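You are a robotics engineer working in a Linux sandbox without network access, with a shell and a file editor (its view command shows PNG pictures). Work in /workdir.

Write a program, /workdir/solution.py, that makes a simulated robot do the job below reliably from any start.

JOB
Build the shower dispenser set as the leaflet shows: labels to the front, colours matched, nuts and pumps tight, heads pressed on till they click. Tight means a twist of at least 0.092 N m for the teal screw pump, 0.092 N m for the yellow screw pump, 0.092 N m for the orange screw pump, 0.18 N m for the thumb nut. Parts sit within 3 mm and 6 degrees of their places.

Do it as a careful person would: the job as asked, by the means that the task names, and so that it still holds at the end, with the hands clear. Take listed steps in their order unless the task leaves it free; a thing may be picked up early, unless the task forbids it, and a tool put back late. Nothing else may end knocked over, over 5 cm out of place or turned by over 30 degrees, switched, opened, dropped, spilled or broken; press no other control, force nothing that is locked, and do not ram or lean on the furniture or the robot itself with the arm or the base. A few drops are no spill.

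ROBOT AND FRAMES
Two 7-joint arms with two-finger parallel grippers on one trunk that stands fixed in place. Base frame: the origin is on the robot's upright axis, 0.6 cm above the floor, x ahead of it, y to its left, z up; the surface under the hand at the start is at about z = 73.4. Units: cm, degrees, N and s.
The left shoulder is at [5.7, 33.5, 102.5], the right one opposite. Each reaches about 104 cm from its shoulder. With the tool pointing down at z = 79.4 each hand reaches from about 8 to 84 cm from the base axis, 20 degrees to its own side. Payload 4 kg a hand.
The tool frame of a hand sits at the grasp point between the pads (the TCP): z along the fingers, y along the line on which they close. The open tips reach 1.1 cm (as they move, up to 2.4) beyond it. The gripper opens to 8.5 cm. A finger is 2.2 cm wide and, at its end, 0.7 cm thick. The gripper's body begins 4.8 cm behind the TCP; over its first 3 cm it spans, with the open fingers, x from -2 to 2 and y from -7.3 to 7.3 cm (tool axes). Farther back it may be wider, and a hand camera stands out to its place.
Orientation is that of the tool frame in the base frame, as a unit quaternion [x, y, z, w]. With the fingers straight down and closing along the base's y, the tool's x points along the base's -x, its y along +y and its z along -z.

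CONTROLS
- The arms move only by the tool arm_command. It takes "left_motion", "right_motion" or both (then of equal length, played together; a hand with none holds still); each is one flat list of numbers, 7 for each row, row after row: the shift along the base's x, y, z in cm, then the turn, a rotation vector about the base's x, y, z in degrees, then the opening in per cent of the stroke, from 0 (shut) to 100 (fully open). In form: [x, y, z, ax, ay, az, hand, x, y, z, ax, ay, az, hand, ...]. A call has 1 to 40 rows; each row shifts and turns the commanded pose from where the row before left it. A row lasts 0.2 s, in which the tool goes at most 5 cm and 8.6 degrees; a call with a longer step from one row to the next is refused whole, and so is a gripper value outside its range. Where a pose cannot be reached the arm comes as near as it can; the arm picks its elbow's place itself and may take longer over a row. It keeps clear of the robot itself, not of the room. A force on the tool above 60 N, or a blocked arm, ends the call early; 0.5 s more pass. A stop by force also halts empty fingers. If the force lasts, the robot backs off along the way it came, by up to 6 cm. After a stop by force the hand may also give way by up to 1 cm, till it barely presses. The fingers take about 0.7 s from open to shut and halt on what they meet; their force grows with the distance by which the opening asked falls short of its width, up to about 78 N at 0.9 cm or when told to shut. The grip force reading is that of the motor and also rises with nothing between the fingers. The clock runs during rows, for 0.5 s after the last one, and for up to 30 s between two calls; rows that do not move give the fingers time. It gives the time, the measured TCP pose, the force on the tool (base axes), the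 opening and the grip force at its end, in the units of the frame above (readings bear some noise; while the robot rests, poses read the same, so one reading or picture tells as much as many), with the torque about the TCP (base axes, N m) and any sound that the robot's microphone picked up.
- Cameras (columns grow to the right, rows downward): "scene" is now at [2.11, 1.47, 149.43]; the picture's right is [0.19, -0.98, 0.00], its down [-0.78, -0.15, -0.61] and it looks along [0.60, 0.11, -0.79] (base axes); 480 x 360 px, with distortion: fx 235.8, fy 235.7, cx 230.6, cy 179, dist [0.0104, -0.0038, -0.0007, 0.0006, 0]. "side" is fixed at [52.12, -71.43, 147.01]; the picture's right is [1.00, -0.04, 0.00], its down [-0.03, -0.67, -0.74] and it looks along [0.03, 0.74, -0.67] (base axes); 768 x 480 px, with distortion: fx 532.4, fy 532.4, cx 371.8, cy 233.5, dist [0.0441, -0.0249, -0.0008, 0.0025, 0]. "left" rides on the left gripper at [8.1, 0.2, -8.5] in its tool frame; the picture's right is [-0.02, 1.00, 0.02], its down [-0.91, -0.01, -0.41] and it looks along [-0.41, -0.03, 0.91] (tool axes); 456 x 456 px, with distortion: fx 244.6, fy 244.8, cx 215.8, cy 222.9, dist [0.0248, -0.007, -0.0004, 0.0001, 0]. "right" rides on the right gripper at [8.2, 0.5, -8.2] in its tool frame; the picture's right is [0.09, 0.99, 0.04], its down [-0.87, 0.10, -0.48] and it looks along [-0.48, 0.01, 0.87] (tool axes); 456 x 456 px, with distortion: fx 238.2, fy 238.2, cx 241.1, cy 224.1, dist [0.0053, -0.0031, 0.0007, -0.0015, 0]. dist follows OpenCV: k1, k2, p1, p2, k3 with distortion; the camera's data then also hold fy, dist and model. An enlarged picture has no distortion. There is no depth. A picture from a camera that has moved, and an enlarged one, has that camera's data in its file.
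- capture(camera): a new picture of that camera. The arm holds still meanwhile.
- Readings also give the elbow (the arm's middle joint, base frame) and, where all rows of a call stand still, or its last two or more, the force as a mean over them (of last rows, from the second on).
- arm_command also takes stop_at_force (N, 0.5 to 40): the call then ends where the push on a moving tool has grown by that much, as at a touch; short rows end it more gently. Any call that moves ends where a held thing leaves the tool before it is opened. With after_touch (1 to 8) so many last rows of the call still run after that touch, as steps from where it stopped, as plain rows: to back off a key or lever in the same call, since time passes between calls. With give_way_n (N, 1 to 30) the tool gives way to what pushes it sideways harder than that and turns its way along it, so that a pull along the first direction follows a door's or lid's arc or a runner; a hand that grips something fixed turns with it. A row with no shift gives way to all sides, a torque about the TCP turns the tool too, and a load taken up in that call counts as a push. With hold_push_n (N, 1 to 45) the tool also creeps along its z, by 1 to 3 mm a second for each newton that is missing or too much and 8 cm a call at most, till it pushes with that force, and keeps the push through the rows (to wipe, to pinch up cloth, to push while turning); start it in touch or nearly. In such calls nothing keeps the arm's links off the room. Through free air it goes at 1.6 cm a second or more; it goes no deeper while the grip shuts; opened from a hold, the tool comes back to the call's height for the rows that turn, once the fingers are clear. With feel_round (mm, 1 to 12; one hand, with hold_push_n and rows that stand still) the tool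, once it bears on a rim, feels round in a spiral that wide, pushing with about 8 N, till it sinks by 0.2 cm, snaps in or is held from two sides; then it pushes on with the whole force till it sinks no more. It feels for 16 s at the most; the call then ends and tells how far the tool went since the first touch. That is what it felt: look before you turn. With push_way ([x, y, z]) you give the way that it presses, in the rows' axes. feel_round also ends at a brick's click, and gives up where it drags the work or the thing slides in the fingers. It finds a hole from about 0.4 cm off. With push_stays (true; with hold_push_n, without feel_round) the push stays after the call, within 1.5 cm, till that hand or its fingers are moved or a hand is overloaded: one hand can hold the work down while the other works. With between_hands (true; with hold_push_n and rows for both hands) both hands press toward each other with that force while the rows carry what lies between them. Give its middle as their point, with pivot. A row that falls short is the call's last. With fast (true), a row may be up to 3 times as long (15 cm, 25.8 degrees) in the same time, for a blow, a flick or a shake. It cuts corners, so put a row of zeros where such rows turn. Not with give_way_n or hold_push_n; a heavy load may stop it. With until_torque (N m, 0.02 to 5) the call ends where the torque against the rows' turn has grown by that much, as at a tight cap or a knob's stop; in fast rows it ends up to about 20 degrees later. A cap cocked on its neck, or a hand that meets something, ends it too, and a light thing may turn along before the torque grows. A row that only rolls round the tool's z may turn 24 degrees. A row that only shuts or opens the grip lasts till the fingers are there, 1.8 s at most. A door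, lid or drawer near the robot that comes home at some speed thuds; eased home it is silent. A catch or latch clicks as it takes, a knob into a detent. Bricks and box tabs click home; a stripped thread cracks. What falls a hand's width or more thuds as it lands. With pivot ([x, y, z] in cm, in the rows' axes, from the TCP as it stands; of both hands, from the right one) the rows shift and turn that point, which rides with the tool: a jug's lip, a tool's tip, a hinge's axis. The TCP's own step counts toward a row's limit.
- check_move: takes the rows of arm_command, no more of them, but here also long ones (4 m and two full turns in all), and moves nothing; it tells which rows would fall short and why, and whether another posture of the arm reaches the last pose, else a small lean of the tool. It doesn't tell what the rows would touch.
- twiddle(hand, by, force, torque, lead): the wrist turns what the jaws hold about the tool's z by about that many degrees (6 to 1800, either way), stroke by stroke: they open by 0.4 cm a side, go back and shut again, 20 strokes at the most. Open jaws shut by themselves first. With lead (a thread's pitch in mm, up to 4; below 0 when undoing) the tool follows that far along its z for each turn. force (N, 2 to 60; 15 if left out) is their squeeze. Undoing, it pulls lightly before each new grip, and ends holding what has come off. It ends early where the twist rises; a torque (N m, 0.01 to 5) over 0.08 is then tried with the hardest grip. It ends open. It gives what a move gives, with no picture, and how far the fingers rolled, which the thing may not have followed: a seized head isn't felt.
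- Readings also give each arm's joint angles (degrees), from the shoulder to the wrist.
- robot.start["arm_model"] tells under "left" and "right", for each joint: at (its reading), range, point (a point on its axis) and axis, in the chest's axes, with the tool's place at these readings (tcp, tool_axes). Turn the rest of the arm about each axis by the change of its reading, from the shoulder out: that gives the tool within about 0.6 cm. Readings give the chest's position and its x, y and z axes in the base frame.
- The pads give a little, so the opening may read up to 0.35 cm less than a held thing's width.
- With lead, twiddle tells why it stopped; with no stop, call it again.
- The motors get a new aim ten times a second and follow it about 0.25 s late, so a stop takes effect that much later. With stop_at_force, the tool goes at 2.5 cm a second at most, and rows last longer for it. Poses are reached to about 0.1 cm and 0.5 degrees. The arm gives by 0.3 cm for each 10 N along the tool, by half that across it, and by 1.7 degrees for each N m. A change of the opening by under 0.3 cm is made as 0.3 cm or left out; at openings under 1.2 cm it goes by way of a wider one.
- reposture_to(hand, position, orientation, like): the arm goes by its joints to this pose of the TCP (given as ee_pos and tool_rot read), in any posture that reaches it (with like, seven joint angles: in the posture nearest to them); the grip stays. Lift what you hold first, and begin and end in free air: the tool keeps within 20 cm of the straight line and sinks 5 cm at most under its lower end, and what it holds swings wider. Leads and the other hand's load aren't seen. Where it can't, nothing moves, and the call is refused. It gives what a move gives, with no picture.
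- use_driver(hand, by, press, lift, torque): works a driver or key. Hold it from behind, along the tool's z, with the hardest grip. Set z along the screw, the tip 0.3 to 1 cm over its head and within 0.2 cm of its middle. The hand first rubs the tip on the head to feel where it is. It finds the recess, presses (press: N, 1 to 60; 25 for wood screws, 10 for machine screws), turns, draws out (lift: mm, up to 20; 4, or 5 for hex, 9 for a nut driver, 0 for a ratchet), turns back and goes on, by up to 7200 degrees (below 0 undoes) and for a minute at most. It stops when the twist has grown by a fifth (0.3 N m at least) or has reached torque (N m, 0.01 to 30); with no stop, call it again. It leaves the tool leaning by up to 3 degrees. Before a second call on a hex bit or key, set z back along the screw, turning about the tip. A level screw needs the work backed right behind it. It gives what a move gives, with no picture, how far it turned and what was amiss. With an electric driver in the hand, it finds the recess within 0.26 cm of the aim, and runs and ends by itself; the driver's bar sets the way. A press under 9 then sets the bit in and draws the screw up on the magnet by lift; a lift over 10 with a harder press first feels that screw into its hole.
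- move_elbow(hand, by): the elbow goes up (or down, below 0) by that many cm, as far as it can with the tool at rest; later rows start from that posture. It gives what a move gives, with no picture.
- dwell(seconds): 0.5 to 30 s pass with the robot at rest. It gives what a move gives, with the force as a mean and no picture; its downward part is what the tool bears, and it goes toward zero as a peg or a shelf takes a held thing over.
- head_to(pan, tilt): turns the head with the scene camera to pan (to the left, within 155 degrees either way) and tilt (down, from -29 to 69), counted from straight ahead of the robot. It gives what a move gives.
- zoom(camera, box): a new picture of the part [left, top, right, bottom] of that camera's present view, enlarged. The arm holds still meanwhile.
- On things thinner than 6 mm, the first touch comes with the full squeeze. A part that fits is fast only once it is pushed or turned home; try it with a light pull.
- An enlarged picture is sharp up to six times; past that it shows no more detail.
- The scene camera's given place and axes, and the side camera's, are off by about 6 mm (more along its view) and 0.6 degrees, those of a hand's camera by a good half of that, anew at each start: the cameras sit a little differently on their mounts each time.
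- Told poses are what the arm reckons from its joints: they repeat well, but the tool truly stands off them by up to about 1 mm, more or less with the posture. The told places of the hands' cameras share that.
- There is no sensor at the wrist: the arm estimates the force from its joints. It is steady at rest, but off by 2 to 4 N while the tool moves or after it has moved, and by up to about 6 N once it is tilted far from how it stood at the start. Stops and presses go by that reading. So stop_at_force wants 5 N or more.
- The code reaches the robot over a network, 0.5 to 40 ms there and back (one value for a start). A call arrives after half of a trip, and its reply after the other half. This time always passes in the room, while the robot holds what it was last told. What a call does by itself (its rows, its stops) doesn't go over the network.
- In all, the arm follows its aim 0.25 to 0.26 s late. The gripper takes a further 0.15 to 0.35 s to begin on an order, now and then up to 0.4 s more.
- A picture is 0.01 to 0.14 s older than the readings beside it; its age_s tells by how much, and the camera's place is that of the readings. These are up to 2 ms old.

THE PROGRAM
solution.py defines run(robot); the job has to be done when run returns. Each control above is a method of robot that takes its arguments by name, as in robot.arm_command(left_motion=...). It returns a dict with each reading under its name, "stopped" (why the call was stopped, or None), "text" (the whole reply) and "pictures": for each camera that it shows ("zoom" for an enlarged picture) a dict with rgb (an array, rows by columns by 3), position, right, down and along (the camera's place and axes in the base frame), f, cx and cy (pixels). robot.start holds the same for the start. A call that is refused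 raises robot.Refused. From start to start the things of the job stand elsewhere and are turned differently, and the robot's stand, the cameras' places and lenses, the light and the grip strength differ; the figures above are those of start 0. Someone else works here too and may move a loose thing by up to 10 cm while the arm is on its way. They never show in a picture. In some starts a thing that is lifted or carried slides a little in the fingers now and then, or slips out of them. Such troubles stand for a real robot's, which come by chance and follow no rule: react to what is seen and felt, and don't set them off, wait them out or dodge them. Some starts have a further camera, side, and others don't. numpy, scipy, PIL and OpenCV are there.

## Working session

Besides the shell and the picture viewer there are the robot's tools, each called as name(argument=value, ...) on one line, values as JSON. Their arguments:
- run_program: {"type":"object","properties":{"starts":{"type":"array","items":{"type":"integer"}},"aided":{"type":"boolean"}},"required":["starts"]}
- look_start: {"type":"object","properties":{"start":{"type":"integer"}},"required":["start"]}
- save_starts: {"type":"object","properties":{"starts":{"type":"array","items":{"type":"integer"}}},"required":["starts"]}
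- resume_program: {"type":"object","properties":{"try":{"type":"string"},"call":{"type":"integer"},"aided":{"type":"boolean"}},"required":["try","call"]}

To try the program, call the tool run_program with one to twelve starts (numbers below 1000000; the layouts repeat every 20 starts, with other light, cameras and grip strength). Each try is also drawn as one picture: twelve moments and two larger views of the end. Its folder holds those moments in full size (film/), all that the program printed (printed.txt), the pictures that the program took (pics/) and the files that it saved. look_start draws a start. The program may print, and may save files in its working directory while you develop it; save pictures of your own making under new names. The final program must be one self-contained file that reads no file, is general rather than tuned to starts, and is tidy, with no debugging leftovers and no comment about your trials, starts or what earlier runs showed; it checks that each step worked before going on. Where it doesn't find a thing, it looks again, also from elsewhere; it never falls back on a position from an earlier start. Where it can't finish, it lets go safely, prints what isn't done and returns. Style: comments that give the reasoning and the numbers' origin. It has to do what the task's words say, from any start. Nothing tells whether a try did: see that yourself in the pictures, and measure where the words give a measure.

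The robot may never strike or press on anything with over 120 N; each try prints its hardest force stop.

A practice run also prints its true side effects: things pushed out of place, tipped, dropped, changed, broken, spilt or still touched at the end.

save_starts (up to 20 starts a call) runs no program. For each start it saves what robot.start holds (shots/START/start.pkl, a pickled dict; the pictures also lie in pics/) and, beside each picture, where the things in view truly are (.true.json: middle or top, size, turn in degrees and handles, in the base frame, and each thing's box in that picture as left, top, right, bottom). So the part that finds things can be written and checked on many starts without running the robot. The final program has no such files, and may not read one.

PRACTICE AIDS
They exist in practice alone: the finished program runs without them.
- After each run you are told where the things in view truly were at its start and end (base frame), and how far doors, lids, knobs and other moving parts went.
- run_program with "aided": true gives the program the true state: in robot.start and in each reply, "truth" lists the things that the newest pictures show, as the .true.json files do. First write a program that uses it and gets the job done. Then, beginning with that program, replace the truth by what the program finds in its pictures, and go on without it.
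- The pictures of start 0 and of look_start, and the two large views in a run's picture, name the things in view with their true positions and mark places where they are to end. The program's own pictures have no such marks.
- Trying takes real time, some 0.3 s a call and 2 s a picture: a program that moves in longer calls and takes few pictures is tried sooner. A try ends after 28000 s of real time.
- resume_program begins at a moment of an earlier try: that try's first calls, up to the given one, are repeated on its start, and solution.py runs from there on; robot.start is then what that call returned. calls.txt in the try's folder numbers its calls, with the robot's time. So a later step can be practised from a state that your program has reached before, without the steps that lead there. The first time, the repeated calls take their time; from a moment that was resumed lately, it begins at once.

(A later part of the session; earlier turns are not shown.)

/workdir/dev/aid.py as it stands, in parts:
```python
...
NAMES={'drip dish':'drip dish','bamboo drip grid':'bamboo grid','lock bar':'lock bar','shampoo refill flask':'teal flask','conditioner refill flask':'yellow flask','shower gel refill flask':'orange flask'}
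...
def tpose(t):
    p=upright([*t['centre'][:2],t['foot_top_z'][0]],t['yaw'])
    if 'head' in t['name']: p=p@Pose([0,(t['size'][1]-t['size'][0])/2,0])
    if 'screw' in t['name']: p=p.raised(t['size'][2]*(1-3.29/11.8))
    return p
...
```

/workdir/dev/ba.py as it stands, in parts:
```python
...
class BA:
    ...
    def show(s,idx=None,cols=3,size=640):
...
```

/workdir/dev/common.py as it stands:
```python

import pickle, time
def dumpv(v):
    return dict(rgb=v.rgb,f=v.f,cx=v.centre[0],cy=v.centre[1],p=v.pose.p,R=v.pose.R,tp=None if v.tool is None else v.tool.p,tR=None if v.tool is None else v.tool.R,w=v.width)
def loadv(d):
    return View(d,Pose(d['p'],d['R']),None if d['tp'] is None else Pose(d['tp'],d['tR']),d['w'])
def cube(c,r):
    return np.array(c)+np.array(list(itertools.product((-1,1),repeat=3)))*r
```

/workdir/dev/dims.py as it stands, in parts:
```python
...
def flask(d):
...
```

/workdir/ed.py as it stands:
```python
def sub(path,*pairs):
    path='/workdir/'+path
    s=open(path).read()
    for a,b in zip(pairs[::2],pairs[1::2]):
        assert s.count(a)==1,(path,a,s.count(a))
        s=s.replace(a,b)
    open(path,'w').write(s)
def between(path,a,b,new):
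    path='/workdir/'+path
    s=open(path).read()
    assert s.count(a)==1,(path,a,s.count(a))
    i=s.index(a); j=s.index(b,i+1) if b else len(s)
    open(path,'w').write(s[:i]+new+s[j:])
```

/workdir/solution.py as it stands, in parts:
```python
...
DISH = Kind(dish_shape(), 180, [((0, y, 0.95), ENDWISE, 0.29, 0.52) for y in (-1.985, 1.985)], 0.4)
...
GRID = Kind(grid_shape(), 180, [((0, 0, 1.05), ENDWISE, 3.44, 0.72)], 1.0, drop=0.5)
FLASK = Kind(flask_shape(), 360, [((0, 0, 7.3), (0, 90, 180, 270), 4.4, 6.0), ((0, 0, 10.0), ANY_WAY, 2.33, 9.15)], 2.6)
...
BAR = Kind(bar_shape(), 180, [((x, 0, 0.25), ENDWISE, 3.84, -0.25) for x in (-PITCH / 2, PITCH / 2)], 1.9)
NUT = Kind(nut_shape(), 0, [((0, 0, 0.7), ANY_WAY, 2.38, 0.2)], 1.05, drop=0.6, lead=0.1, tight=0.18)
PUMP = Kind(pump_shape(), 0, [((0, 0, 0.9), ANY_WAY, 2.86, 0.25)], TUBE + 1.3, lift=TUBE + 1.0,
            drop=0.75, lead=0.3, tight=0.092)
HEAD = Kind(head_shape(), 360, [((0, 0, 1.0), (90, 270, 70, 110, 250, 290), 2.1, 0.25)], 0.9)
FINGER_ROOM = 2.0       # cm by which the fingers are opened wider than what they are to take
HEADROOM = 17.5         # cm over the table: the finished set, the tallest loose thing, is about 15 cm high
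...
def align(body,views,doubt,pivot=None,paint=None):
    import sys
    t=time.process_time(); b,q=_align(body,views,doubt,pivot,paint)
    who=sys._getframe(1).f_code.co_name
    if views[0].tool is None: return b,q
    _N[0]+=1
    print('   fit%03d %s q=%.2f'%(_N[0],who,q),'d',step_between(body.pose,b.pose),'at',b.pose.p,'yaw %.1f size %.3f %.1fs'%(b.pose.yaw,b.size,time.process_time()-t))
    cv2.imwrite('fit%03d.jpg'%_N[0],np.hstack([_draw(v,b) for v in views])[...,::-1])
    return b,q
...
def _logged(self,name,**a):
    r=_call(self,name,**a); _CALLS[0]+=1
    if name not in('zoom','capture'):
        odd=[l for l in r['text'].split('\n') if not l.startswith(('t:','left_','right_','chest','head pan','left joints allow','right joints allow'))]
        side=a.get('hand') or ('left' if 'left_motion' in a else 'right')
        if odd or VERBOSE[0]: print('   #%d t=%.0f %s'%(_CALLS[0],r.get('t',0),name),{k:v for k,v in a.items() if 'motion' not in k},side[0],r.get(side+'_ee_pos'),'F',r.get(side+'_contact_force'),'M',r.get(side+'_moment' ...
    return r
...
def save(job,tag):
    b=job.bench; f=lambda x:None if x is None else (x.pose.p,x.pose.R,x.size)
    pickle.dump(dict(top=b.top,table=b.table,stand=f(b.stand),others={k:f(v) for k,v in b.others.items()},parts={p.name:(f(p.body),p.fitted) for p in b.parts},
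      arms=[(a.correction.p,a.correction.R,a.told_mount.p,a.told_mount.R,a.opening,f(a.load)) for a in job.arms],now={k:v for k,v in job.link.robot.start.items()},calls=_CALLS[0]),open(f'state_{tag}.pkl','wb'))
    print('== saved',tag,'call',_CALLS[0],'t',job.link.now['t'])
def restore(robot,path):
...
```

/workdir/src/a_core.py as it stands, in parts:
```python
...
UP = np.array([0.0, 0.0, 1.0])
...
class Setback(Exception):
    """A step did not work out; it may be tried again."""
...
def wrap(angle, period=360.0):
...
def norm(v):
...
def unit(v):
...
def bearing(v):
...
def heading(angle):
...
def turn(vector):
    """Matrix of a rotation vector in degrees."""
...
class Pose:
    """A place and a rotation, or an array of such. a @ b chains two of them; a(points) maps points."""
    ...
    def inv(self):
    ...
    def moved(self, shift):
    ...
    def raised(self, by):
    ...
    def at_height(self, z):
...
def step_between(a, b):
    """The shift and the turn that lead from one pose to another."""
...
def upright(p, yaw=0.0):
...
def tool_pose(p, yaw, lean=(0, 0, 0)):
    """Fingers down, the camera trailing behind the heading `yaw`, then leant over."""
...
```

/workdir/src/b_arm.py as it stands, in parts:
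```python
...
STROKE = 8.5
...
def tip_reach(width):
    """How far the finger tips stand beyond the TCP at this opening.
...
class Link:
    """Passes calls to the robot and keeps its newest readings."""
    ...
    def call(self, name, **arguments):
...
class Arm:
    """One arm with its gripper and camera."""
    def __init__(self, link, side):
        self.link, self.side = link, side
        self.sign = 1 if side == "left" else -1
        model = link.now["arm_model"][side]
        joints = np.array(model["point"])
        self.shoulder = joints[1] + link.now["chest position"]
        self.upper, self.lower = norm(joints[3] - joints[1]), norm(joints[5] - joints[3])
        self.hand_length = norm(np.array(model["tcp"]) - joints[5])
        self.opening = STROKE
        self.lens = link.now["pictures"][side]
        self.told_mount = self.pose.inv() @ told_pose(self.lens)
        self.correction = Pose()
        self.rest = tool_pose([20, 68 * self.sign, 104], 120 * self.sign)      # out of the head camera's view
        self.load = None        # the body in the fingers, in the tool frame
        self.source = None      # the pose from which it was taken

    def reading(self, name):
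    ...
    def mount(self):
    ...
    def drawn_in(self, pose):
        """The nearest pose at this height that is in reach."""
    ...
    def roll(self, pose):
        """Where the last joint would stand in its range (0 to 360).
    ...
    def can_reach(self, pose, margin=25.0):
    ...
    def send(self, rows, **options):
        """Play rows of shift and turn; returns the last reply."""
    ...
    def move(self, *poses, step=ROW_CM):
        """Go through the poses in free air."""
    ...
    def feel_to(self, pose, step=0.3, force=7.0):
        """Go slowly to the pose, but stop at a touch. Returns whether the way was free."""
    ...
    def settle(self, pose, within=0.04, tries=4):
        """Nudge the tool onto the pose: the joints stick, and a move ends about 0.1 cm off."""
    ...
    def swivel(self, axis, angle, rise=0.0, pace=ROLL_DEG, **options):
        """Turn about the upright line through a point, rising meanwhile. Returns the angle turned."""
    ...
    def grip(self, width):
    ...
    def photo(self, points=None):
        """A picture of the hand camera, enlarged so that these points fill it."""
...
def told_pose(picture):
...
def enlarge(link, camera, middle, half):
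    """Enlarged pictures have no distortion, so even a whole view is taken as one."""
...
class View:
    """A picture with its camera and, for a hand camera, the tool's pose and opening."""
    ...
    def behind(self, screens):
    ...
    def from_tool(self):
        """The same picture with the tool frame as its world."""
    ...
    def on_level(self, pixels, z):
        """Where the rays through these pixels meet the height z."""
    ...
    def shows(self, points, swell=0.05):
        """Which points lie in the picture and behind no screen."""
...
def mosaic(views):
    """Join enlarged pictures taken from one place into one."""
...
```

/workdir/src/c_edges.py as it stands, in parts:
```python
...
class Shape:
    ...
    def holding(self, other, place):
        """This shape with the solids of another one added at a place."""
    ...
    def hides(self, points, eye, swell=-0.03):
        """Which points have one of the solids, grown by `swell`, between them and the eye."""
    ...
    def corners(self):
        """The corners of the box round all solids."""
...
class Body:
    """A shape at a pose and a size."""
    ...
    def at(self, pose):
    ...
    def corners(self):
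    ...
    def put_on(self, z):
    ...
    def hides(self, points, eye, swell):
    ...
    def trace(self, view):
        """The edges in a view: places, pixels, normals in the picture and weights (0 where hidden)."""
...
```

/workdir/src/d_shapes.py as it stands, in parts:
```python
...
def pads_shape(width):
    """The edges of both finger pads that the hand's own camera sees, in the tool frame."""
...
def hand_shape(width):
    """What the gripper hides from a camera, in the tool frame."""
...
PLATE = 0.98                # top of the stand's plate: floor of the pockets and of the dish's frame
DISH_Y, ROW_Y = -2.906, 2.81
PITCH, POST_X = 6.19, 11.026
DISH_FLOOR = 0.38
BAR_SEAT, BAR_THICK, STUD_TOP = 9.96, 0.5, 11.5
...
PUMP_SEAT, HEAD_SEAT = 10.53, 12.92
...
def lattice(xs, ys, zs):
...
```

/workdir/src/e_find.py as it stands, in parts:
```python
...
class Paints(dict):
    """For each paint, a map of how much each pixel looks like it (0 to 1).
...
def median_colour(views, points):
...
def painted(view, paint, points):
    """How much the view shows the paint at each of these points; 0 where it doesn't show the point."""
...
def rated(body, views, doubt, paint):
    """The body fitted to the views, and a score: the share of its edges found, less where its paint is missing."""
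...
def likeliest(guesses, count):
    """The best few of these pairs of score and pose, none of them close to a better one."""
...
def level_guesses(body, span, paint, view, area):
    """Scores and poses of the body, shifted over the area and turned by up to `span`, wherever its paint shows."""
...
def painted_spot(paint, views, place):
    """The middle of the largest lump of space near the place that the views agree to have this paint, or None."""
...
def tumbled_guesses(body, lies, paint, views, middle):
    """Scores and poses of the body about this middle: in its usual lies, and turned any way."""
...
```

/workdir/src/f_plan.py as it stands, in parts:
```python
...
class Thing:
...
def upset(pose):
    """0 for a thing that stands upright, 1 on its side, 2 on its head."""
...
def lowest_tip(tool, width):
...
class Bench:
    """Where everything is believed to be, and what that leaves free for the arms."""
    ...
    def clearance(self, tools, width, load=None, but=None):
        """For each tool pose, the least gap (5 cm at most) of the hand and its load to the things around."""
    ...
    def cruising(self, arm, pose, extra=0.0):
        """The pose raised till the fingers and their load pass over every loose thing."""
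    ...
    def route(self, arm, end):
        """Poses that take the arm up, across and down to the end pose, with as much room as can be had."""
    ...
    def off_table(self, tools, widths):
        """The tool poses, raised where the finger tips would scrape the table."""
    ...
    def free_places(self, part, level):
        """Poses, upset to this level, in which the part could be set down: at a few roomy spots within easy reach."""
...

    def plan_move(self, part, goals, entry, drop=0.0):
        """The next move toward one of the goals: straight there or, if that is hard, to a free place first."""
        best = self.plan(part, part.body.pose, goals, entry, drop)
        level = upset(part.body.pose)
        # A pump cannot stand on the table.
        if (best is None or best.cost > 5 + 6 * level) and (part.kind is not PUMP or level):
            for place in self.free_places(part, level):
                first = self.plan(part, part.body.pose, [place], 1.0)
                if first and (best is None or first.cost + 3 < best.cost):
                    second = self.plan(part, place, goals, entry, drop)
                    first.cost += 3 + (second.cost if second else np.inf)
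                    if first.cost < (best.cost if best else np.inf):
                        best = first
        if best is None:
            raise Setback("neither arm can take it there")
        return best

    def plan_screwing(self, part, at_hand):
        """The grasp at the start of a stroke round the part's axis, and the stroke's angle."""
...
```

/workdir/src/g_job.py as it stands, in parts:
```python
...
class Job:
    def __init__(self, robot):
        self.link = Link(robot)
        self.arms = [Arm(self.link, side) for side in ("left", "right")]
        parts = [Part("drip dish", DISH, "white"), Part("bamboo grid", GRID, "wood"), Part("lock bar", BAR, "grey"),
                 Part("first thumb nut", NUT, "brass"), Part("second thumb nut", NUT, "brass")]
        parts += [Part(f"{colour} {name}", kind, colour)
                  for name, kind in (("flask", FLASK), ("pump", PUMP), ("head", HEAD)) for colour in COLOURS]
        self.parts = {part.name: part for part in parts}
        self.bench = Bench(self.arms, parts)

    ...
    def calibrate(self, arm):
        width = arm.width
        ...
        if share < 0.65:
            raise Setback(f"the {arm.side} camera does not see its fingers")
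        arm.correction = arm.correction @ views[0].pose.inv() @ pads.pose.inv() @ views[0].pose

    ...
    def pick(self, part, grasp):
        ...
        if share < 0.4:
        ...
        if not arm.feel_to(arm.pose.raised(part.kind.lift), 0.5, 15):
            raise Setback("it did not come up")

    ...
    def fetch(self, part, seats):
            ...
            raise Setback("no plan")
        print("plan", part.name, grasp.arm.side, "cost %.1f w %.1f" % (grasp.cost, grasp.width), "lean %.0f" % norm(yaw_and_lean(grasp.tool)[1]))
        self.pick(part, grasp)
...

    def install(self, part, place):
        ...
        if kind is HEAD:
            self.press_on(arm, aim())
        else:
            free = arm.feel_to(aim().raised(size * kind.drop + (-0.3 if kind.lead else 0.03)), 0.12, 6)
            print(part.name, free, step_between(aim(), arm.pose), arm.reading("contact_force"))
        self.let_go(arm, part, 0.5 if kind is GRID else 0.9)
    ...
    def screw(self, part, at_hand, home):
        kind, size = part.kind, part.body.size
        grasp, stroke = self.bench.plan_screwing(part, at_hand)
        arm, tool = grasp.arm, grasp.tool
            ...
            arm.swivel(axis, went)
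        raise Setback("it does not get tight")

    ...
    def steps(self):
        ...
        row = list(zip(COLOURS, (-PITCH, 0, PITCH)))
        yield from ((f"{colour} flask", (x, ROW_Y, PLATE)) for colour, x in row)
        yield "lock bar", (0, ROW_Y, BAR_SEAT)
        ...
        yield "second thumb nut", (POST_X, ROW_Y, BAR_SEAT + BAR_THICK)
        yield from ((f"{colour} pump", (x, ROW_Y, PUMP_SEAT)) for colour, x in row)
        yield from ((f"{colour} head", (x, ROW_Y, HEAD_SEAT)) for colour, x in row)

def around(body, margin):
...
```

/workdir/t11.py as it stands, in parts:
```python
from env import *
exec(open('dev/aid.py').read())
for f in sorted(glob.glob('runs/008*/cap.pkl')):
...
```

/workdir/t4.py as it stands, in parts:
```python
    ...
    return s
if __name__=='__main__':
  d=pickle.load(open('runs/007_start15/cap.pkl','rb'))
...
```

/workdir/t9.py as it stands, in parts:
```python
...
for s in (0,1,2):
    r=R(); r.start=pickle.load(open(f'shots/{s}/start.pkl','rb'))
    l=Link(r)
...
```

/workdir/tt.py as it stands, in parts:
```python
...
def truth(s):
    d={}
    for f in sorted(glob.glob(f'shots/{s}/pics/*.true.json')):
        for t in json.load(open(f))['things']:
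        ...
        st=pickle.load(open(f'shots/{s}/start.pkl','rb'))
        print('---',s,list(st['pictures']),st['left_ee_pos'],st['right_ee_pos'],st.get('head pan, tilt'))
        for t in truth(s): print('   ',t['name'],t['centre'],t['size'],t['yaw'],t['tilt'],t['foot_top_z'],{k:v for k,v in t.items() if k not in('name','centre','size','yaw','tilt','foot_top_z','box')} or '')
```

```bash
cd /workdir && rm src/g_job.py && cat > src/g_look.py <<'E'


# ---------------------------------------------------------------- looking about

COLOURS = ("teal", "yellow", "orange")
AREA = ((20, 105), (-55, 80))       # in x and y: all of the table ahead that an arm can come near


def sliding(kind, pose, shift, degrees):
    """The doubt about a thing at rest: it can only have slid and turned, though the bar may lie askew on its rest."""
    askew = kind is BAR
    return [shift, shift, 0.3 * askew, 3 * askew, 3 * askew, degrees * bool(kind.period or upset(pose)), 0]


def plainest(kind, pose):
    """Of the poses in which the thing looks the same, the one that is nearest to one of its lies."""
    if kind in (NUT, BAR) and pose.tilt > 90:
        pose = pose @ Pose(R=turn((180, 0, 0)))
    spins = [pose @ upright((0, 0, 0), spin) for spin in range(0, 360 if upset(pose) == 1 else 1, kind.period or 1)]
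    return max(spins, key=lambda spun: spun.R[2, 1])


def best_of(rated_bodies):
    return max(rated_bodies, key=lambda pair: pair[1], default=(None, 0.0))


class Lookout:
    """Moves the cameras about and keeps the bench up to date."""

    def __init__(self, robot):
        self.link = Link(robot)
        self.arms = [Arm(self.link, side) for side in ("left", "right")]

        def coloured(name, kind):
            return [Thing(f"{colour} {name}", kind, colour) for colour in COLOURS]

        # Big things come first: what they explain in a picture can't be mistaken for a small thing.
        things = [Thing("leaflet", LEAFLET, "white"), Thing("carton", CARTON, "purple"), *coloured("flask", FLASK),
                  Thing("rack", RACK, "wood"), *coloured("pump", PUMP), Thing("bamboo grid", GRID, "wood"),
                  Thing("drip dish", DISH, "white"), Thing("lock bar", BAR, "grey"), *coloured("head", HEAD),
                  Thing("first thumb nut", NUT, "brass"), Thing("second thumb nut", NUT, "brass")]
        self.things = {thing.name: thing for thing in things}
        self.bench = Bench(self.arms, things)
        self.doubtful = set()       # things that need a close look before they are touched
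        self.order = None           # the colours from left to right

    def park(self, arm):
        if norm(arm.pose.p - arm.rest.p) > 2:
            arm.move(*self.bench.route(arm, arm.rest))

    def travel(self, arm, pose):
        for other in self.arms:
            if other is not arm:
                self.park(other)
        arm.move(*self.bench.route(arm, pose))

    def calibrate(self, arm):
        """Find where the hand's camera really sits, from how it sees the finger pads."""
        width = arm.width
        views = [arm.photo(arm.pose(lattice((-1.7, 1.7), side * (width / 2 + np.array([-0.7, 1.3])),
                                            tip_reach(width) + np.array([-4.3, 0.5])))).from_tool() for side in (-1, 1)]
        pads, share = align(Body(pads_shape(width), Pose()), views, [0.8] * 6 + [0])
        if share > 0.65:
            arm.correction = arm.correction @ views[0].pose.inv() @ pads.pose.inv() @ views[0].pose
        return share > 0.65

    def get_ready(self):
        for arm in self.arms:
            arm.grip(STROKE)
            # The pads are dark: they stand out best over the table, but something dark may lie behind them.
            for pose in (arm.pose, arm.rest, tool_pose((45, 40 * arm.sign, 104), 90 * arm.sign)):
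                if pose.p[0] > 0 and norm(pose.p - arm.pose.p) > 1:
                    self.travel(arm, pose)
                if self.calibrate(arm):
                    break
            else:
                raise Setback(f"the {arm.side} camera does not see its fingers")
        self.survey()

    def view_of(self, arm, body, points=None):
        """A picture of the hand's camera, with all that may hide the body in it."""
        view = arm.photo(points)
        view.screens = [*self.bench.bodies(body), Body(hand_shape(view.width), view.tool)]
        if arm.load is not None and body is not arm.load:
            view.screens.append(arm.load.at(view.tool @ arm.load.pose))
        return view

    def tell_colours(self, views):
        x, y, width, depth = cv2.boundingRect(self.bench.top)
        spots = lattice(range(x, x + width), range(y, y + depth), [self.bench.table])
        spots = spots[[cv2.pointPolygonTest(self.bench.top, spot[:2].tolist(), True) > -3 for spot in spots]]
        if sum(view.shows(spots).sum() for view in views) < 20:
            spots = views[0].on_level(lattice(*[range(8, min(views[0].rgb.shape[:2]), 16)] * 2, [0])[:, :2], self.bench.table)
        table_rgb = median_colour(views, spots)
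        for view in views:
            view.paints = Paints(view.rgb, table_rgb)

    def viewpoints(self, point, offsets):
        """Pairs of an arm and a clear tool pose from which its camera sees the point, so many cm off to the side."""
        for offset, arm, yaw in itertools.product(offsets, self.arms, range(0, 360, 20)):
            pose = tool_pose(point + (arm.mount.p[0] - offset) * heading(yaw), yaw).at_height(self.bench.table + HEADROOM + 2.6)
            if arm.can_reach(pose) and self.bench.clearance([pose], STROKE)[0] > 3:
                yield arm, pose

    def go_round(self, point, offsets, side):
        """Take a hand's camera to three viewpoints far apart, one of them near `side`; yields the arm at each."""
        options = list(self.viewpoints(point, offsets)) or list(self.viewpoints(point, (22, 28)))
        if not options:
            raise Setback("neither arm can come near enough to look")
        arm = max(self.arms, key=lambda arm: sum(other is arm for other, _ in options))
        poses = [pose for other, pose in options if other is arm]
        eyes = np.array([pose(arm.mount.p) for pose in poses])
        chosen = [np.argmin(norm(eyes - side))]
        for _ in range(2):
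            chosen.append(np.argmax(np.min([norm(eyes - eyes[k]) for k in chosen], 0)))
        for k in sorted(chosen, key=lambda k: abs(arm.roll(poses[k]) - arm.roll_now)):
            self.travel(arm, poses[k])
            if arm.opening < STROKE:
                arm.grip(STROKE)
            yield arm

    def overview(self):
        """The whole table from the head, put together from six enlarged pictures."""
        for arm in self.arms:
            self.park(arm)
        self.link.call("head_to", pan=10, tilt=52)
        size = np.array(self.link.robot.start["pictures"]["scene"]["rgb"].shape[1::-1]) - 1.0
        pictures = [enlarge(self.link, "scene", size * (x, y), 0.17 * size) for y in (0.335, 0.665) for x in (0.171, 0.5, 0.829)]
        view = mosaic([View(picture, told_pose(picture)) for picture in pictures])
        view.paints = Paints(view.rgb, median_colour([view], lattice(range(45, 80, 2), range(-25, 50, 2), [self.bench.table])))
        return view

    def lying(self, kind):
        """A body for each way in which such a thing can lie; first, the way in which it is laid out."""
        size = 1.0 if kind is CARTON else self.bench.stand.size
        lies = [((0, 0, 0), kind.perch), *((lie, 0) for lie in ((0, 0, 0),) * (kind is BAR) + kind.lies)]
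        return [Body(kind.shape, Pose(R=turn(lie)), size).put_on(self.bench.table + size * height) for lie, height in lies]

    def locate(self, body, span, paint, views, doubt, area=AREA, tries=5):
        guesses = likeliest(level_guesses(body, span, paint, views[0], area), tries)
        return best_of(rated(body.at(pose), views, doubt, paint) for pose in guesses)

    def locate_lying(self, thing, bodies, views, area=AREA, tries=5):
        return best_of(self.locate(body, 360 if upset(body.pose) == 1 else thing.kind.period, thing.paint, views,
                                   sliding(thing.kind, body.pose, 1.3, 12), area, tries) for body in bodies)

    def measure_stand(self):
        """Fit the stand from close by. That also gives the table's height and the size of the whole set."""
        stand, views = self.bench.stand, []
        for arm in self.go_round(stand.pose.p, (18, 10, 2), stand([0, -20, 30])):
            for side in (-1, 1):
                half = np.vstack([lattice((0, 14 * side), (-7, 7), [0]), [[13 * side, ROW_Y, STUD_TOP + 1]]])
                views.append(self.view_of(arm, stand, stand(half)))
        unknown = np.array([1, 1, self.order is None, 0, 0, 1, self.order is None])
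        stand, share = align(stand, views, unknown * [1.8, 1.8, 1.3, 0, 0, 4, 0.06])
        stand, share = align(stand, views, unknown * [0.2, 0.2, 0.2, 0, 0, 1, 0.01])
        if share < 0.35:
            raise Setback("the stand is not where the head's camera saw it")
        self.bench.stand, self.bench.table = stand, stand.pose.p[2]
        return views

    def survey(self):
        """Find the stand and every loose thing, or see that they are still where they were."""
        bench, leaflet, view = self.bench, self.things["leaflet"], self.overview()
        first = self.order is None
        if first:
            # The leaflet's board faces the robot and rises at 59 degrees. Nothing else stands as high as the hands travel.
            board = Body(LEAFLET.shape, upright(bench.table * UP, -150) @ Pose(R=turn((59, 0, 0))), 1.07)
            leaflet.body, _ = self.locate(board, 120, leaflet.paint, [view], [3, 3, 0, 0, 0, 8, 0.09])
            bench.stand = Body(STAND.shape, Pose(bench.table * UP), 1.02)
        stand, score = self.locate(bench.stand, 360, "black", [view], [1.5, 1.5, 0, 0, 0, 8, 0.08])
        if score < 0.25 or leaflet.body is None:
            raise Setback("the stand or the leaflet is not in sight")
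        bench.stand = stand if first else bench.stand.at(stand.pose)
        close_views = self.measure_stand()
        # The stand is now known well enough to correct the place of the head's camera by it.
        seen, _ = align(bench.stand, [view], [2.5, 2.5, 1.5, 0, 0, 2, 0])
        view.pose = bench.stand.pose @ seen.pose.inv() @ view.pose
        leaflet.body, _ = align(leaflet.body.put_on(bench.table), [view], [3, 3, 0, 0, 0, 3, 0.04])

        loose = [thing for thing in bench.things if thing is not leaflet]
        for thing in loose:
            if thing.body is not None:
                body, score = rated(thing.body, [view.behind(bench.bodies(thing.body))],
                                    sliding(thing.kind, thing.body.pose, 0.7, 4), thing.paint)
                thing.body = body if score > 0.4 else None
        for thing in loose:
            if thing.body is None:
                views, (usual, *others) = [view.behind(bench.bodies())], self.lying(thing.kind)
                body, score = self.locate_lying(thing, [usual], views)
                if not first or score < 0.5 or thing.kind is CARTON:
                    self.doubtful.add(thing)
                    body, score = best_of([(body, score + 0.05), self.locate_lying(thing, others, views)])
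                thing.body = body if score > 0.3 else None
        if first:
            feet = [body.corners[:, :2] for body in bench.bodies(self.things["carton"].body) if body is not leaflet.body]
            bench.top = cv2.convexHull(np.vstack(feet).astype(np.float32))
            self.read_order(view.behind(bench.bodies(leaflet.body)), close_views)

    def read_order(self, overview, stand_views):
        """The colours' order, from the leaflet's view from above, its fourth step, and the strips on the pockets."""
        self.tell_colours(stand_views)
        printed = [[(6.15 + 3.35 * k, 5.8, 0), (13.2 + 1.47 * k, 21.9 - 0.3 * k, 0)] for k in range(3)]
        strips = [self.bench.stand(lattice(x + np.linspace(-2, 2, 9), [ROW_Y - 2.65], [2.9])) for x in (-PITCH, 0, PITCH)]

        def evidence(k, colour):
            return (painted(overview, colour, self.things["leaflet"].body(printed[k])).sum()
                    + max(painted(view.behind([self.bench.stand]), colour, strips[k]).mean() for view in stand_views))

        self.order = max(itertools.permutations(COLOURS), key=lambda order: sum(map(evidence, range(3), order)))

    def inspect(self, part, region):
        """Look at a region from three sides. Returns the part's body as it lies there, or None."""
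        kind, place = part.kind, np.r_[region.mean(0)[:2], self.bench.table]
        views = [self.view_of(arm, part.body, region) for arm in self.go_round(place, (13, 6), np.zeros(3))]
        self.tell_colours(views)
        bodies = self.lying(kind)
        area = list(zip(region.min(0)[:2], region.max(0)[:2]))
        body, score = best_of(self.locate_lying(part, bodies, views[k:] + views[:k], area, 2) for k in (0, 1))
        middle = painted_spot(part.paint, views, place)
        if middle is not None:
            guesses = likeliest(tumbled_guesses(bodies[0], [body.pose.R for body in bodies], part.paint, views, middle), 6)
            tumbled = [rated(bodies[0].at(pose), views, [1, 1, 1, 15, 15, 15, 0], part.paint) for pose in guesses]
            # A free fit always finds a few more edges than one that has to lie flat on the table.
            body, score = best_of([(body, score), *((body, score - 0.06) for body, score in tumbled)])
        return body.at(plainest(kind, body.pose)) if score > 0.3 else None

    def find(self, part, last_seen):
        """Make sure how the part lies: look where it is believed to be, where it was last, and then all over the table."""
        x, y, width, depth = cv2.boundingRect(self.bench.top)
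        spots = lattice(range(x + 6, x + width + 6, 22), range(y, y + depth + 11, 22), [self.bench.table])
        last_seen = np.r_[last_seen[:2], self.bench.table]
        for spot in (None, last_seen, *spots[np.argsort(norm(spots - last_seen))]):
            if spot is not None and any(self.viewpoints(spot, [22])):
                part.body = self.inspect(part, spot + lattice((-13, 13), (-13, 13), [0]))
            if part.body is not None:
                part.body = self.inspect(part, part.body.around(3))
            if part.body is not None:
                self.doubtful.discard(part)
                return
        raise Setback("it is nowhere to be seen")

    def faces_shown(self, flask, eye, shows):
        """For the front of a flask and the faces on from it: points on a label's upper half, and how well they show."""
        for k in range(4):
            face = flask.at(flask.pose @ upright((0, 0, 0), 90 * k))
            points = face(lattice(np.linspace(-1.1, 1.1, 5), [-2.21], np.linspace(5.6, 7.2, 5)))
            facing = face.pose.R[:, 1] @ unit(points.mean(0) - eye)
            points = points[shows(points)] if facing > 0.22 else []     # the gloss hides the colour at flatter angles
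            yield points, facing * (len(points) >= 10)

    def label_votes(self, part, view):
        """For each face of a flask: above 0 if the view shows the white label on it, below 0 if the flask's colour."""
        self.tell_colours([view])
        return np.array([facing and facing * (1 - 2 * painted(view, part.paint, points).mean())
                         for points, facing in self.faces_shown(part.body, view.pose.p, view.shows)])

    def read_label(self, part):
        """Look round a flask till its label's face is known, and make that its front. Returns whether that worked."""
        votes, others = np.zeros(4), self.bench.bodies(part.body)
        options = list(self.viewpoints(part.body.pose.p, (12, 19, 26)))

        def gain(option):
            arm, pose = option
            eye = pose(arm.mount.p)
            faces = self.faces_shown(part.body, eye, lambda points: ~np.any([body.hides(points, eye, 0.4) for body in others], 0))
            return np.minimum([facing for _, facing in faces], 0.4) @ (votes > -0.15) * (1 - norm(pose.p - arm.pose.p) / 600)

        for _ in range(4):
            if not options or gain(best := max(options, key=gain)) == 0:
                break
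            options.remove(best)
            arm, pose = best
            self.travel(arm, pose)
            arm.grip(STROKE)
            votes += self.label_votes(part, self.look(arm, part, 1.5, 10))
            if votes.max() > 0.15 or (np.sort(votes)[2] < -0.15 and votes.max() >= 0):
                part.body = part.body.at(part.body.pose @ upright((0, 0, 0), 90 * votes.argmax()))
                return True
        return False

    def look(self, arm, part, shift, degrees):
        """See that the part is about where it was, and where exactly."""
        region = part.body.around(shift)
        if part.kind is PUMP and not upset(part.body.pose):
            region[:, 2] = np.maximum(region[:, 2], part.body.pose.p[2])      # its tube is out of sight
        view = self.view_of(arm, part.body, region)
        body, share = align(part.body, [view], sliding(part.kind, part.body.pose, shift, degrees))
        part.body = body if share > 0.38 else None
        if part.body is None:
            raise Setback("it is no longer where it was")
        return view
E
cat > src/h_job.py <<'E'


# ---------------------------------------------------------------- the job

class Job(Lookout):
    def __init__(self, robot):
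        super().__init__(robot)
        self.last_seen = np.array([50.0, 0, 0])

    def pick(self, part, grasp):
        bench, arm = self.bench, grasp.arm
        hold = part.body.pose.inv() @ grasp.tool
        self.travel(arm, bench.cruising(arm, grasp.tool))
        if arm.opening < STROKE:
            arm.grip(STROKE)
        self.look(arm, part, 2.0, 12)
        tool = part.body.pose @ hold
        over = part.body.corners[:, 2].max() + 0.4 - lowest_tip(tool, grasp.width)
        arm.move(arm.drawn_in(tool.raised(over + 0.5)))
        self.look(arm, part, 0.5, 3)
        tool = bench.off_table(part.body.pose @ hold, grasp.width)
        arm.grip(grasp.width + FINGER_ROOM)
        arm.settle(arm.drawn_in(tool.raised(over)), 0.1)
        # The force reading drifts while the arm moves, so a first stop may be a false one.
        if not (arm.feel_to(tool, 0.5) or arm.feel_to(tool, 0.2)):
            if arm.pose.p[2] - tool.p[2] > 0.35:
                raise Setback("a finger met something on the way down")
            tool = tool.at_height(arm.pose.p[2] + 0.1)
        arm.settle(tool, 0.06)
        arm.grip(0)
        if abs(arm.width - grasp.width) > min(0.3, 0.7 * grasp.width):
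            raise Setback("the fingers did not close on it squarely")
        arm.load, arm.source, part.body = part.body.at(arm.pose.inv() @ part.body.pose), part.body.pose, None
        if not arm.feel_to(arm.pose.raised(part.kind.lift), 0.5, 15):
            self.let_go(arm, part)
            raise Setback("it did not come up")

    def see_load(self, arm, kind):
        """See how the part sits in the fingers now. Returns whether it was seen."""
        load, spin = arm.load, 2 * bool(kind.period)
        view = self.view_of(arm, load, arm.pose(load.around(0.8))).from_tool()
        still, share = align(load, [view], [0.2, 0.2, 0.05, 1, 2, spin, 0], [0, 0, 1.5])
        # Between the pads it can slide two ways and pitch. One picture tells that less exactly, so it has to be evident.
        slid, slid_share = best_of(align(still, [view], [far, 0.1, far, 1, 16 * far, spin, 0], [0, 0, 1.5]) for far in (0.5, 1.3))
        if max(share, slid_share) > 0.3:
            arm.load = slid if slid_share > share + 0.08 else still
        return max(share, slid_share) > 0.3

    def see_stand(self, arm):
        """See exactly where the stand is from the hand that is about to put something into it."""
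        stand = self.bench.stand
        view = self.view_of(arm, stand)
        still, share = align(stand, [view], [0.3, 0.3, 0, 0, 0, 0, 0])
        if share < 0.3 or align(stand, [view], [2, 2, 0, 0, 0, 8, 0])[1] > share + 0.12:
            raise Setback("the stand has moved")
        self.bench.stand = still

    def seat_pose(self, seat):
        stand = self.bench.stand
        return Pose(stand(seat.p), stand.pose.R @ seat.R)

    def let_go(self, arm, part, by=0.9):
        part.body, arm.load = arm.load.at(arm.pose @ arm.load.pose), None
        arm.grip(max(arm.width + by, 1.3))

    def withdraw(self, arm, body):
        rise = body.corners[:, 2].max() + 1.2 - lowest_tip(arm.pose, arm.width)
        arm.feel_to(arm.drawn_in(arm.pose.raised(rise)), 0.5, 15)

    def set_down(self, arm, part, place):
        def aim():
            return self.bench.off_table(place @ arm.load.pose.inv(), arm.width)

        self.travel(arm, aim().raised(part.kind.lift + 1))
        self.see_load(arm, part.kind)
        arm.move(aim().raised(part.kind.lift - 0.5), step=1)
        arm.settle(aim().raised(part.kind.lift - 0.5))
        arm.feel_to(aim().raised(0.05), 0.15, 8)
        self.let_go(arm, part, 1.5)
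        self.withdraw(arm, part.body)
        part.body = part.body.at(place)

    def fetch(self, part, seats):
        """Take up the part so that it can go into one of the seats, setting it down on the way if need be."""
        bench, kind = self.bench, part.kind
        for _ in range(6):
            level, goals = upset(part.body.pose) * (kind is not PUMP), [self.seat_pose(seat) for seat in seats]
            if level or (kind is FLASK and not self.read_label(part)):
                grasp = bench.plan_move(part, bench.free_places(part, max(level - 1, 0)), kind.lift)
            else:
                grasp = bench.plan_move(part, goals, kind.entry, kind.drop)
            self.pick(part, grasp)
            if grasp.goal in goals:
                return grasp.arm, seats[goals.index(grasp.goal)]
            self.set_down(grasp.arm, part, grasp.goal)
        raise Setback("it does not come to lie so that it can be put in")

    def insert(self, arm, part, seat):
        kind, entry = part.kind, arm.load.size * part.kind.entry

        def aim():
            return self.seat_pose(seat) @ arm.load.pose.inv()

        self.travel(arm, aim().raised(entry + 1.5))
        for _ in range(2):
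            if not self.see_load(arm, kind):
                raise Setback("it has shifted too far in the fingers")
            self.see_stand(arm)
            arm.move(aim().raised(entry + 0.4), step=1)
            arm.settle(aim().raised(entry + 0.4))
            if self.press_on(arm, aim()) if kind is HEAD else self.lower(arm, kind, aim()):
                self.let_go(arm, part, 0.5 if kind is GRID else 0.9)
                part.body, part.turned = part.body.at(self.seat_pose(seat)), 0.0
                return
            arm.feel_to(arm.pose.at_height(aim().p[2] + entry + 1.5), 0.5, 20)
        raise Setback("it does not go in")

    def lower(self, arm, kind, aim):
        """Feel the part down into its seat; where it lands on a rim, try a little to each side. Returns whether it is in."""
        aim = aim.raised(arm.load.size * kind.drop)
        if kind is PUMP and arm.feel_to(aim.raised(1.8), 0.5):
            arm.settle(aim.raised(1.8))
        # The seats leave about 0.1 cm of play, and the aim is good to about as much.
        nudges = [np.zeros(3)] * 2 + [0.13 * heading(angle) for angle in (0, 180, 120, 300, 240, 60)]
        for k, nudge in enumerate(nudges):
            if k > 1:
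                arm.settle(aim.moved(nudge).at_height(arm.pose.p[2] + 0.2))
            # A screw part is set right down on its thread.
            arm.feel_to(aim.moved(nudge).raised(-0.3 if kind.lead else 0.03), 0.12, 9 if k else 6)
            if arm.pose.p[2] - aim.p[2] < 0.25:
                return True
        return False

    def press_on(self, arm, aim):
        """Press a head onto its stem. Returns whether it clicked."""
        arm.feel_to(aim, 0.1, 5)
        start, sent, clicked = arm.pose.p, np.zeros(3), False
        # A push fit takes up to 36 N, and the reading may be 6 N off. The arm gives by about 0.7 cm for each 10 N.
        while not clicked and arm.reading("contact_force")[2] < 44 and sent[2] > -6:
            shift = np.r_[aim.p[:2] - arm.pose.p[:2], -0.4]
            reply = arm.send([np.r_[shift, 0, 0, 0] / 2] * 2)
            sent, clicked = sent + shift, "snap" in reply.get("heard", "")
            if reply["stopped"]:
                return clicked
        arm.send([np.r_[arm.pose.p - start - sent, 0, 0, 0] / 5] * 5)
        return clicked

    def screw(self, part, at_hand):
        """Turn the part home in strokes. Returns the arm that did it."""
        kind, home = part.kind, part.body.pose
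        travel, needed = part.body.size * kind.drop, 360 * kind.drop / kind.lead
        grasp, stroke = self.bench.plan_screwing(part, at_hand)
        arm, leaning = grasp.arm, grasp.tool.tilt < 179

        def height(turned):
            return travel * max(0, 1 - turned / needed)

        start = grasp.tool.raised(height(part.turned))
        if arm is at_hand and not leaning and arm.pose.tilt > 177:
            arm.move(start)
        else:
            if at_hand:
                self.withdraw(at_hand, part.body.at(home.raised(travel)))
            self.travel(arm, arm.drawn_in(start.at_height(part.body.corners[:, 2].max() + 3.7)))
            arm.grip(grasp.width + 1.2)
            if not (arm.feel_to(start) or arm.feel_to(start)):
                raise Setback("a finger met something on the way down")
        while part.turned < needed + 1080:
            arm.settle(grasp.tool.raised(height(part.turned)), 0.06, 2)
            arm.grip(grasp.width - 0.35)
            axis = home.p if leaning else arm.pose.p
            went, brisk = 0.0, min(stroke, needed - 100 - part.turned)
            if brisk > 5:
                went = -arm.swivel(axis, -brisk, height(part.turned + brisk) - height(part.turned), until_torque=0.5)
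            if part.turned + went < needed - 110 or went > stroke - 40:
                arm.grip(grasp.width + 0.8)
                twist = 0.0
            else:
                more, twist = self.nip_up(arm, axis, stroke - went, grasp.width)
                went += more
            part.turned += went
            if twist > kind.tight + 0.1:
                return arm
            arm.swivel(axis, went)
        raise Setback("it does not get tight")

    def nip_up(self, arm, axis, room, width):
        """Turn on slowly till the twist rises, and let go. Returns the angle turned and the twist that was borne.

        The hand presses down meanwhile, or the stand would turn on the table. The twist's reading is
        off by up to 0.3 N m after each move but steady at rest, so its drop on letting go is the true twist.
        """
        press = np.array([0, 0, -0.6, 0, 0, 0])     # about 9 N
        arm.send([press])
        idle = arm.reading("moment")[2]
        went = -arm.swivel(axis, 15 - room, pace=10, until_torque=0.3)
        if arm.link.now["stopped"]:                 # a stop also takes the press off
            arm.send([press])
        arm.grip(0)
        for _ in range(6):
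            went -= arm.swivel(axis, -2.5)
            if arm.reading("moment")[2] - idle > 0.5:
                break
        borne = arm.reading("moment")[2]
        arm.grip(width + 0.8)
        twist = borne - arm.reading("moment")[2]
        arm.send([-press])
        return went, twist

    def sits(self, part, place, slack=0.0):
        """Whether the part is in its seat, within what the job allows, or no more than `slack` above it."""
        off = self.seat_pose(Pose(place)).inv() @ part.body.pose
        spin = abs(wrap(off.yaw, part.kind.period)) if part.kind.period else 0
        return norm(off.p[:2]) < 0.3 and -0.3 < off.p[2] < 0.28 + slack and max(off.tilt, spin) < 6

    def check(self, arm, part, place):
        """Look at the part and the stand from two sides, or from three if in doubt."""
        bench, seat = self.bench, self.bench.stand.pose.inv() @ part.body.pose
        seat.p = np.array(place)
        arm.move(bench.cruising(arm, arm.pose))
        arm.grip(STROKE)
        options = [pose for other, pose in self.viewpoints(part.body.pose.p, (12, 7, 2)) if other is arm]
        front = bench.stand.pose.R[:, 1] * -0.4 * (part.kind is FLASK)
        wide, close = [], []
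        for _ in range(3):
            wide.append(self.view_of(arm, bench.stand, bench.stand.around(0.5)))
            close.append(self.view_of(arm, part.body, part.body.around(1.0)))
            if len(close) > 1:
                stand, stand_share = align(bench.stand, wide, [0.8, 0.8, 0, 0, 0, 10, 0], part.body.pose.p)
                if stand_share < 0.3:
                    raise Setback("the stand has moved")
                bench.stand = stand
                part.body, share = align(part.body.at(self.seat_pose(seat)), close,
                                         [0.4, 0.4, 0.6, 3, 3, 4 * bool(part.kind.period), 0])
                if part.kind is FLASK:
                    votes = sum(self.label_votes(part, view) for view in close)
                    if votes[0] < -0.2 or votes[1:].max() > max(0.2, votes[0]):
                        raise Setback("its label is not at the front")
                if share > 0.35 and self.sits(part, place):
                    return
            if len(close) < 3 and options:
                def merit(pose):
                    eye = pose(arm.mount.p)
                    return (min(12, *(norm(eye - view.pose.p) for view in close)) + front @ eye
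                            - abs(arm.roll(pose) - arm.roll_now) / 100)
                self.travel(arm, max(options, key=merit))
        raise Setback("it does not sit right")

    def install(self, part, place):
        kind, arm = part.kind, None
        if part.body is None or part in self.doubtful:
            self.find(part, self.last_seen)
        self.last_seen = part.body.pose.p
        in_place = self.sits(part, place, kind.drop * bool(kind.lead))
        if in_place and kind is FLASK:
            in_place = self.read_label(part) and abs(wrap(part.body.pose.yaw - self.bench.stand.pose.yaw)) < 45
        if in_place:
            part.body = part.body.at(self.seat_pose(Pose(place)))
        else:
            period = 360 if kind is FLASK else kind.period or 30
            arm, seat = self.fetch(part, [upright(place, yaw) for yaw in range(0, 360, period)])
            self.insert(arm, part, seat)
        self.last_seen = part.body.pose.p
        if kind.lead:
            arm = self.screw(part, arm)
        if arm:
            self.withdraw(arm, part.body)
        self.check(arm or next(self.go_round(part.body.pose.p, (7, 12), np.zeros(3))), part, place)
        stand = self.bench.stand
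        self.bench.stand = Body(stand.shape.holding(kind.shape, np.array(place)), stand.pose, stand.size)
        self.bench.things.remove(part)

    def steps(self):
        """The parts and their places on the stand, in the leaflet's order."""
        row = list(zip(self.order, (-PITCH, 0, PITCH)))
        return [("drip dish", (0, DISH_Y, PLATE)), ("bamboo grid", (0, DISH_Y, PLATE + DISH_FLOOR)),
                *((f"{colour} flask", (x, ROW_Y, PLATE)) for colour, x in row),
                ("lock bar", (0, ROW_Y, BAR_SEAT)),
                ("first thumb nut", (-POST_X, ROW_Y, BAR_SEAT + BAR_THICK)),
                ("second thumb nut", (POST_X, ROW_Y, BAR_SEAT + BAR_THICK)),
                *((f"{colour} pump", (x, ROW_Y, PUMP_SEAT)) for colour, x in row),
                *((f"{colour} head", (x, ROW_Y, HEAD_SEAT)) for colour, x in row)]

    def clear_hands(self, part):
        """Put back what is held, and lift the open fingers out of whatever they are at."""
        for arm in self.arms:
            if arm.load is not None:
                self.set_down(arm, part, arm.source)
            if arm.opening < min(arm.width + 0.3, STROKE):
                arm.grip(max(arm.width + 0.8, 1.3))
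            if arm.pose.p[2] < self.bench.table + HEADROOM:
                arm.feel_to(arm.drawn_in(arm.pose.raised(3)), 0.5, 25)

    def persist(self, part, place):
        """Install the part; after a setback, take stock of the table and try again."""
        for attempt in range(7):
            try:
                if attempt:
                    self.clear_hands(part)
                    self.doubtful.add(part)
                    self.survey()
                return self.install(part, place)
            except Setback as setback:
                print(f"{part.name}: {setback}")
                if isinstance(setback, Slip):
                    self.last_seen = setback.place
        raise Setback(f"the {part.name} could not be fitted")
E
cat > dev/log.py <<'E'

np.set_printoptions(precision=2,suppress=True,linewidth=200)
import sys, traceback
_align=align; _N=[0]; _CALLS=[0]
def _draw(v,*bs):
    k=2 if v.rgb.shape[1]<700 else 1
    im=cv2.resize((255*(v.rgb/255.)**0.75).astype(np.uint8),None,fx=k,fy=k,interpolation=cv2.INTER_CUBIC)
    for b in bs:
        if b is None: continue
        _,pix,_,w=b.trace(v)
        for p in pix[w>0]: cv2.circle(im,tuple(int(x) for x in np.round(((p+.5)*k-.5)*16)),10*k,(255,0,0),-1,cv2.LINE_AA,4)
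    return im
def align(body,views,doubt,pivot=None,paint=None):
    t=time.process_time(); b,q=_align(body,views,doubt,pivot,paint)
    who=sys._getframe(1).f_code.co_name
    if views[0].tool is None or who=='rated': return b,q
    _N[0]+=1
    print('   fit%03d %s q=%.2f'%(_N[0],who,q),'d',step_between(body.pose,b.pose),'at',b.pose.p,'yaw %.1f size %.3f %.1fs'%(b.pose.yaw,b.size,time.process_time()-t))
    cv2.imwrite('fit%03d.jpg'%_N[0],np.hstack([_draw(v,b) for v in views])[...,::-1])
    return b,q
_call=Link.call
VERBOSE=[False]
def _logged(self,name,**a):
    r=_call(self,name,**a); _CALLS[0]+=1
    if name not in('zoom','capture'):
        odd=[l for l in r['text'].split('\n') if not l.startswith(('t:','left_','right_','chest','head pan','left joints allow','right joints allow'))]
        side=a.get('hand') or ('left' if 'left_motion' in a else 'right')
        if odd or VERBOSE[0]: print('   #%d t=%.0f %s'%(_CALLS[0],r.get('t',0),name),{k:v for k,v in a.items() if 'motion' not in k},side[0],r.get(side+'_ee_pos'),'F',r.get(side+'_contact_force'),'M',r.get(side+'_moment'),'w',r.get(side+'_grip_width'),r.get(side+'_gripper_force'),' | '.join(odd).replace("the force on the tool changed by as much as was asked; the commanded pose now lies on the row's line, as far along as the tool got",'force'))
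    return r
Link.call=_logged
def spy(cls,name,after):
    f=getattr(cls,name)
    def g(self,*a,**k):
        r=f(self,*a,**k); after(self,r,*a); return r
    setattr(cls,name,g)
def pp(p): return '%s yaw %.0f tilt %.0f'%(p.p,p.yaw,p.tilt)
_V={}
spy(Lookout,'overview',lambda s,r:_V.update(over=r))
def _survey(s,r):
    _N[0]+=1; v=_V['over']
    cv2.imwrite('fit%03d.jpg'%_N[0],_draw(v,*s.bench.bodies())[...,::-1]); pickle.dump(dumpv(v),open('over%03d.pkl'%_N[0],'wb'))
    print('survey fit%03d'%_N[0],s.order,'missing',[t.name for t in s.bench.things if t.body is None],'doubtful',[t.name for t in s.doubtful])
spy(Lookout,'survey',_survey)
spy(Lookout,'tell_colours',lambda s,r,views:_V.update(views=views))
def _inspect(s,r,part,region):
    _N[0]+=1; cv2.imwrite('fit%03d.jpg'%_N[0],np.hstack([_draw(v,r) for v in _V['views']])[...,::-1])
    pickle.dump(([dumpv(v) for v in _V['views']],part.name,region,state(s)),open('insp%03d.pkl'%_N[0],'wb'))
    print('inspect fit%03d'%_N[0],part.name,r and pp(r.pose))
spy(Lookout,'inspect',_inspect)
spy(Lookout,'label_votes',lambda s,r,part,v:print('   votes',r,[round(float(f),2) for _,f in s.faces_shown(part.body,v.pose.p,v.shows)]))
spy(Bench,'plan_move',lambda s,g,part,goals,*a:print('plan',part.name,g.arm.side,'cost %.1f w %.1f lean %.0f'%(g.cost,g.width,180-g.tool.tilt),'' if g.goal in goals else 'RELAY','to',pp(g.goal)))
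spy(Bench,'plan_screwing',lambda s,r,*a:print('screw',r[0].arm.side,r[1],'lean %.0f'%(180-r[0].tool.tilt)))
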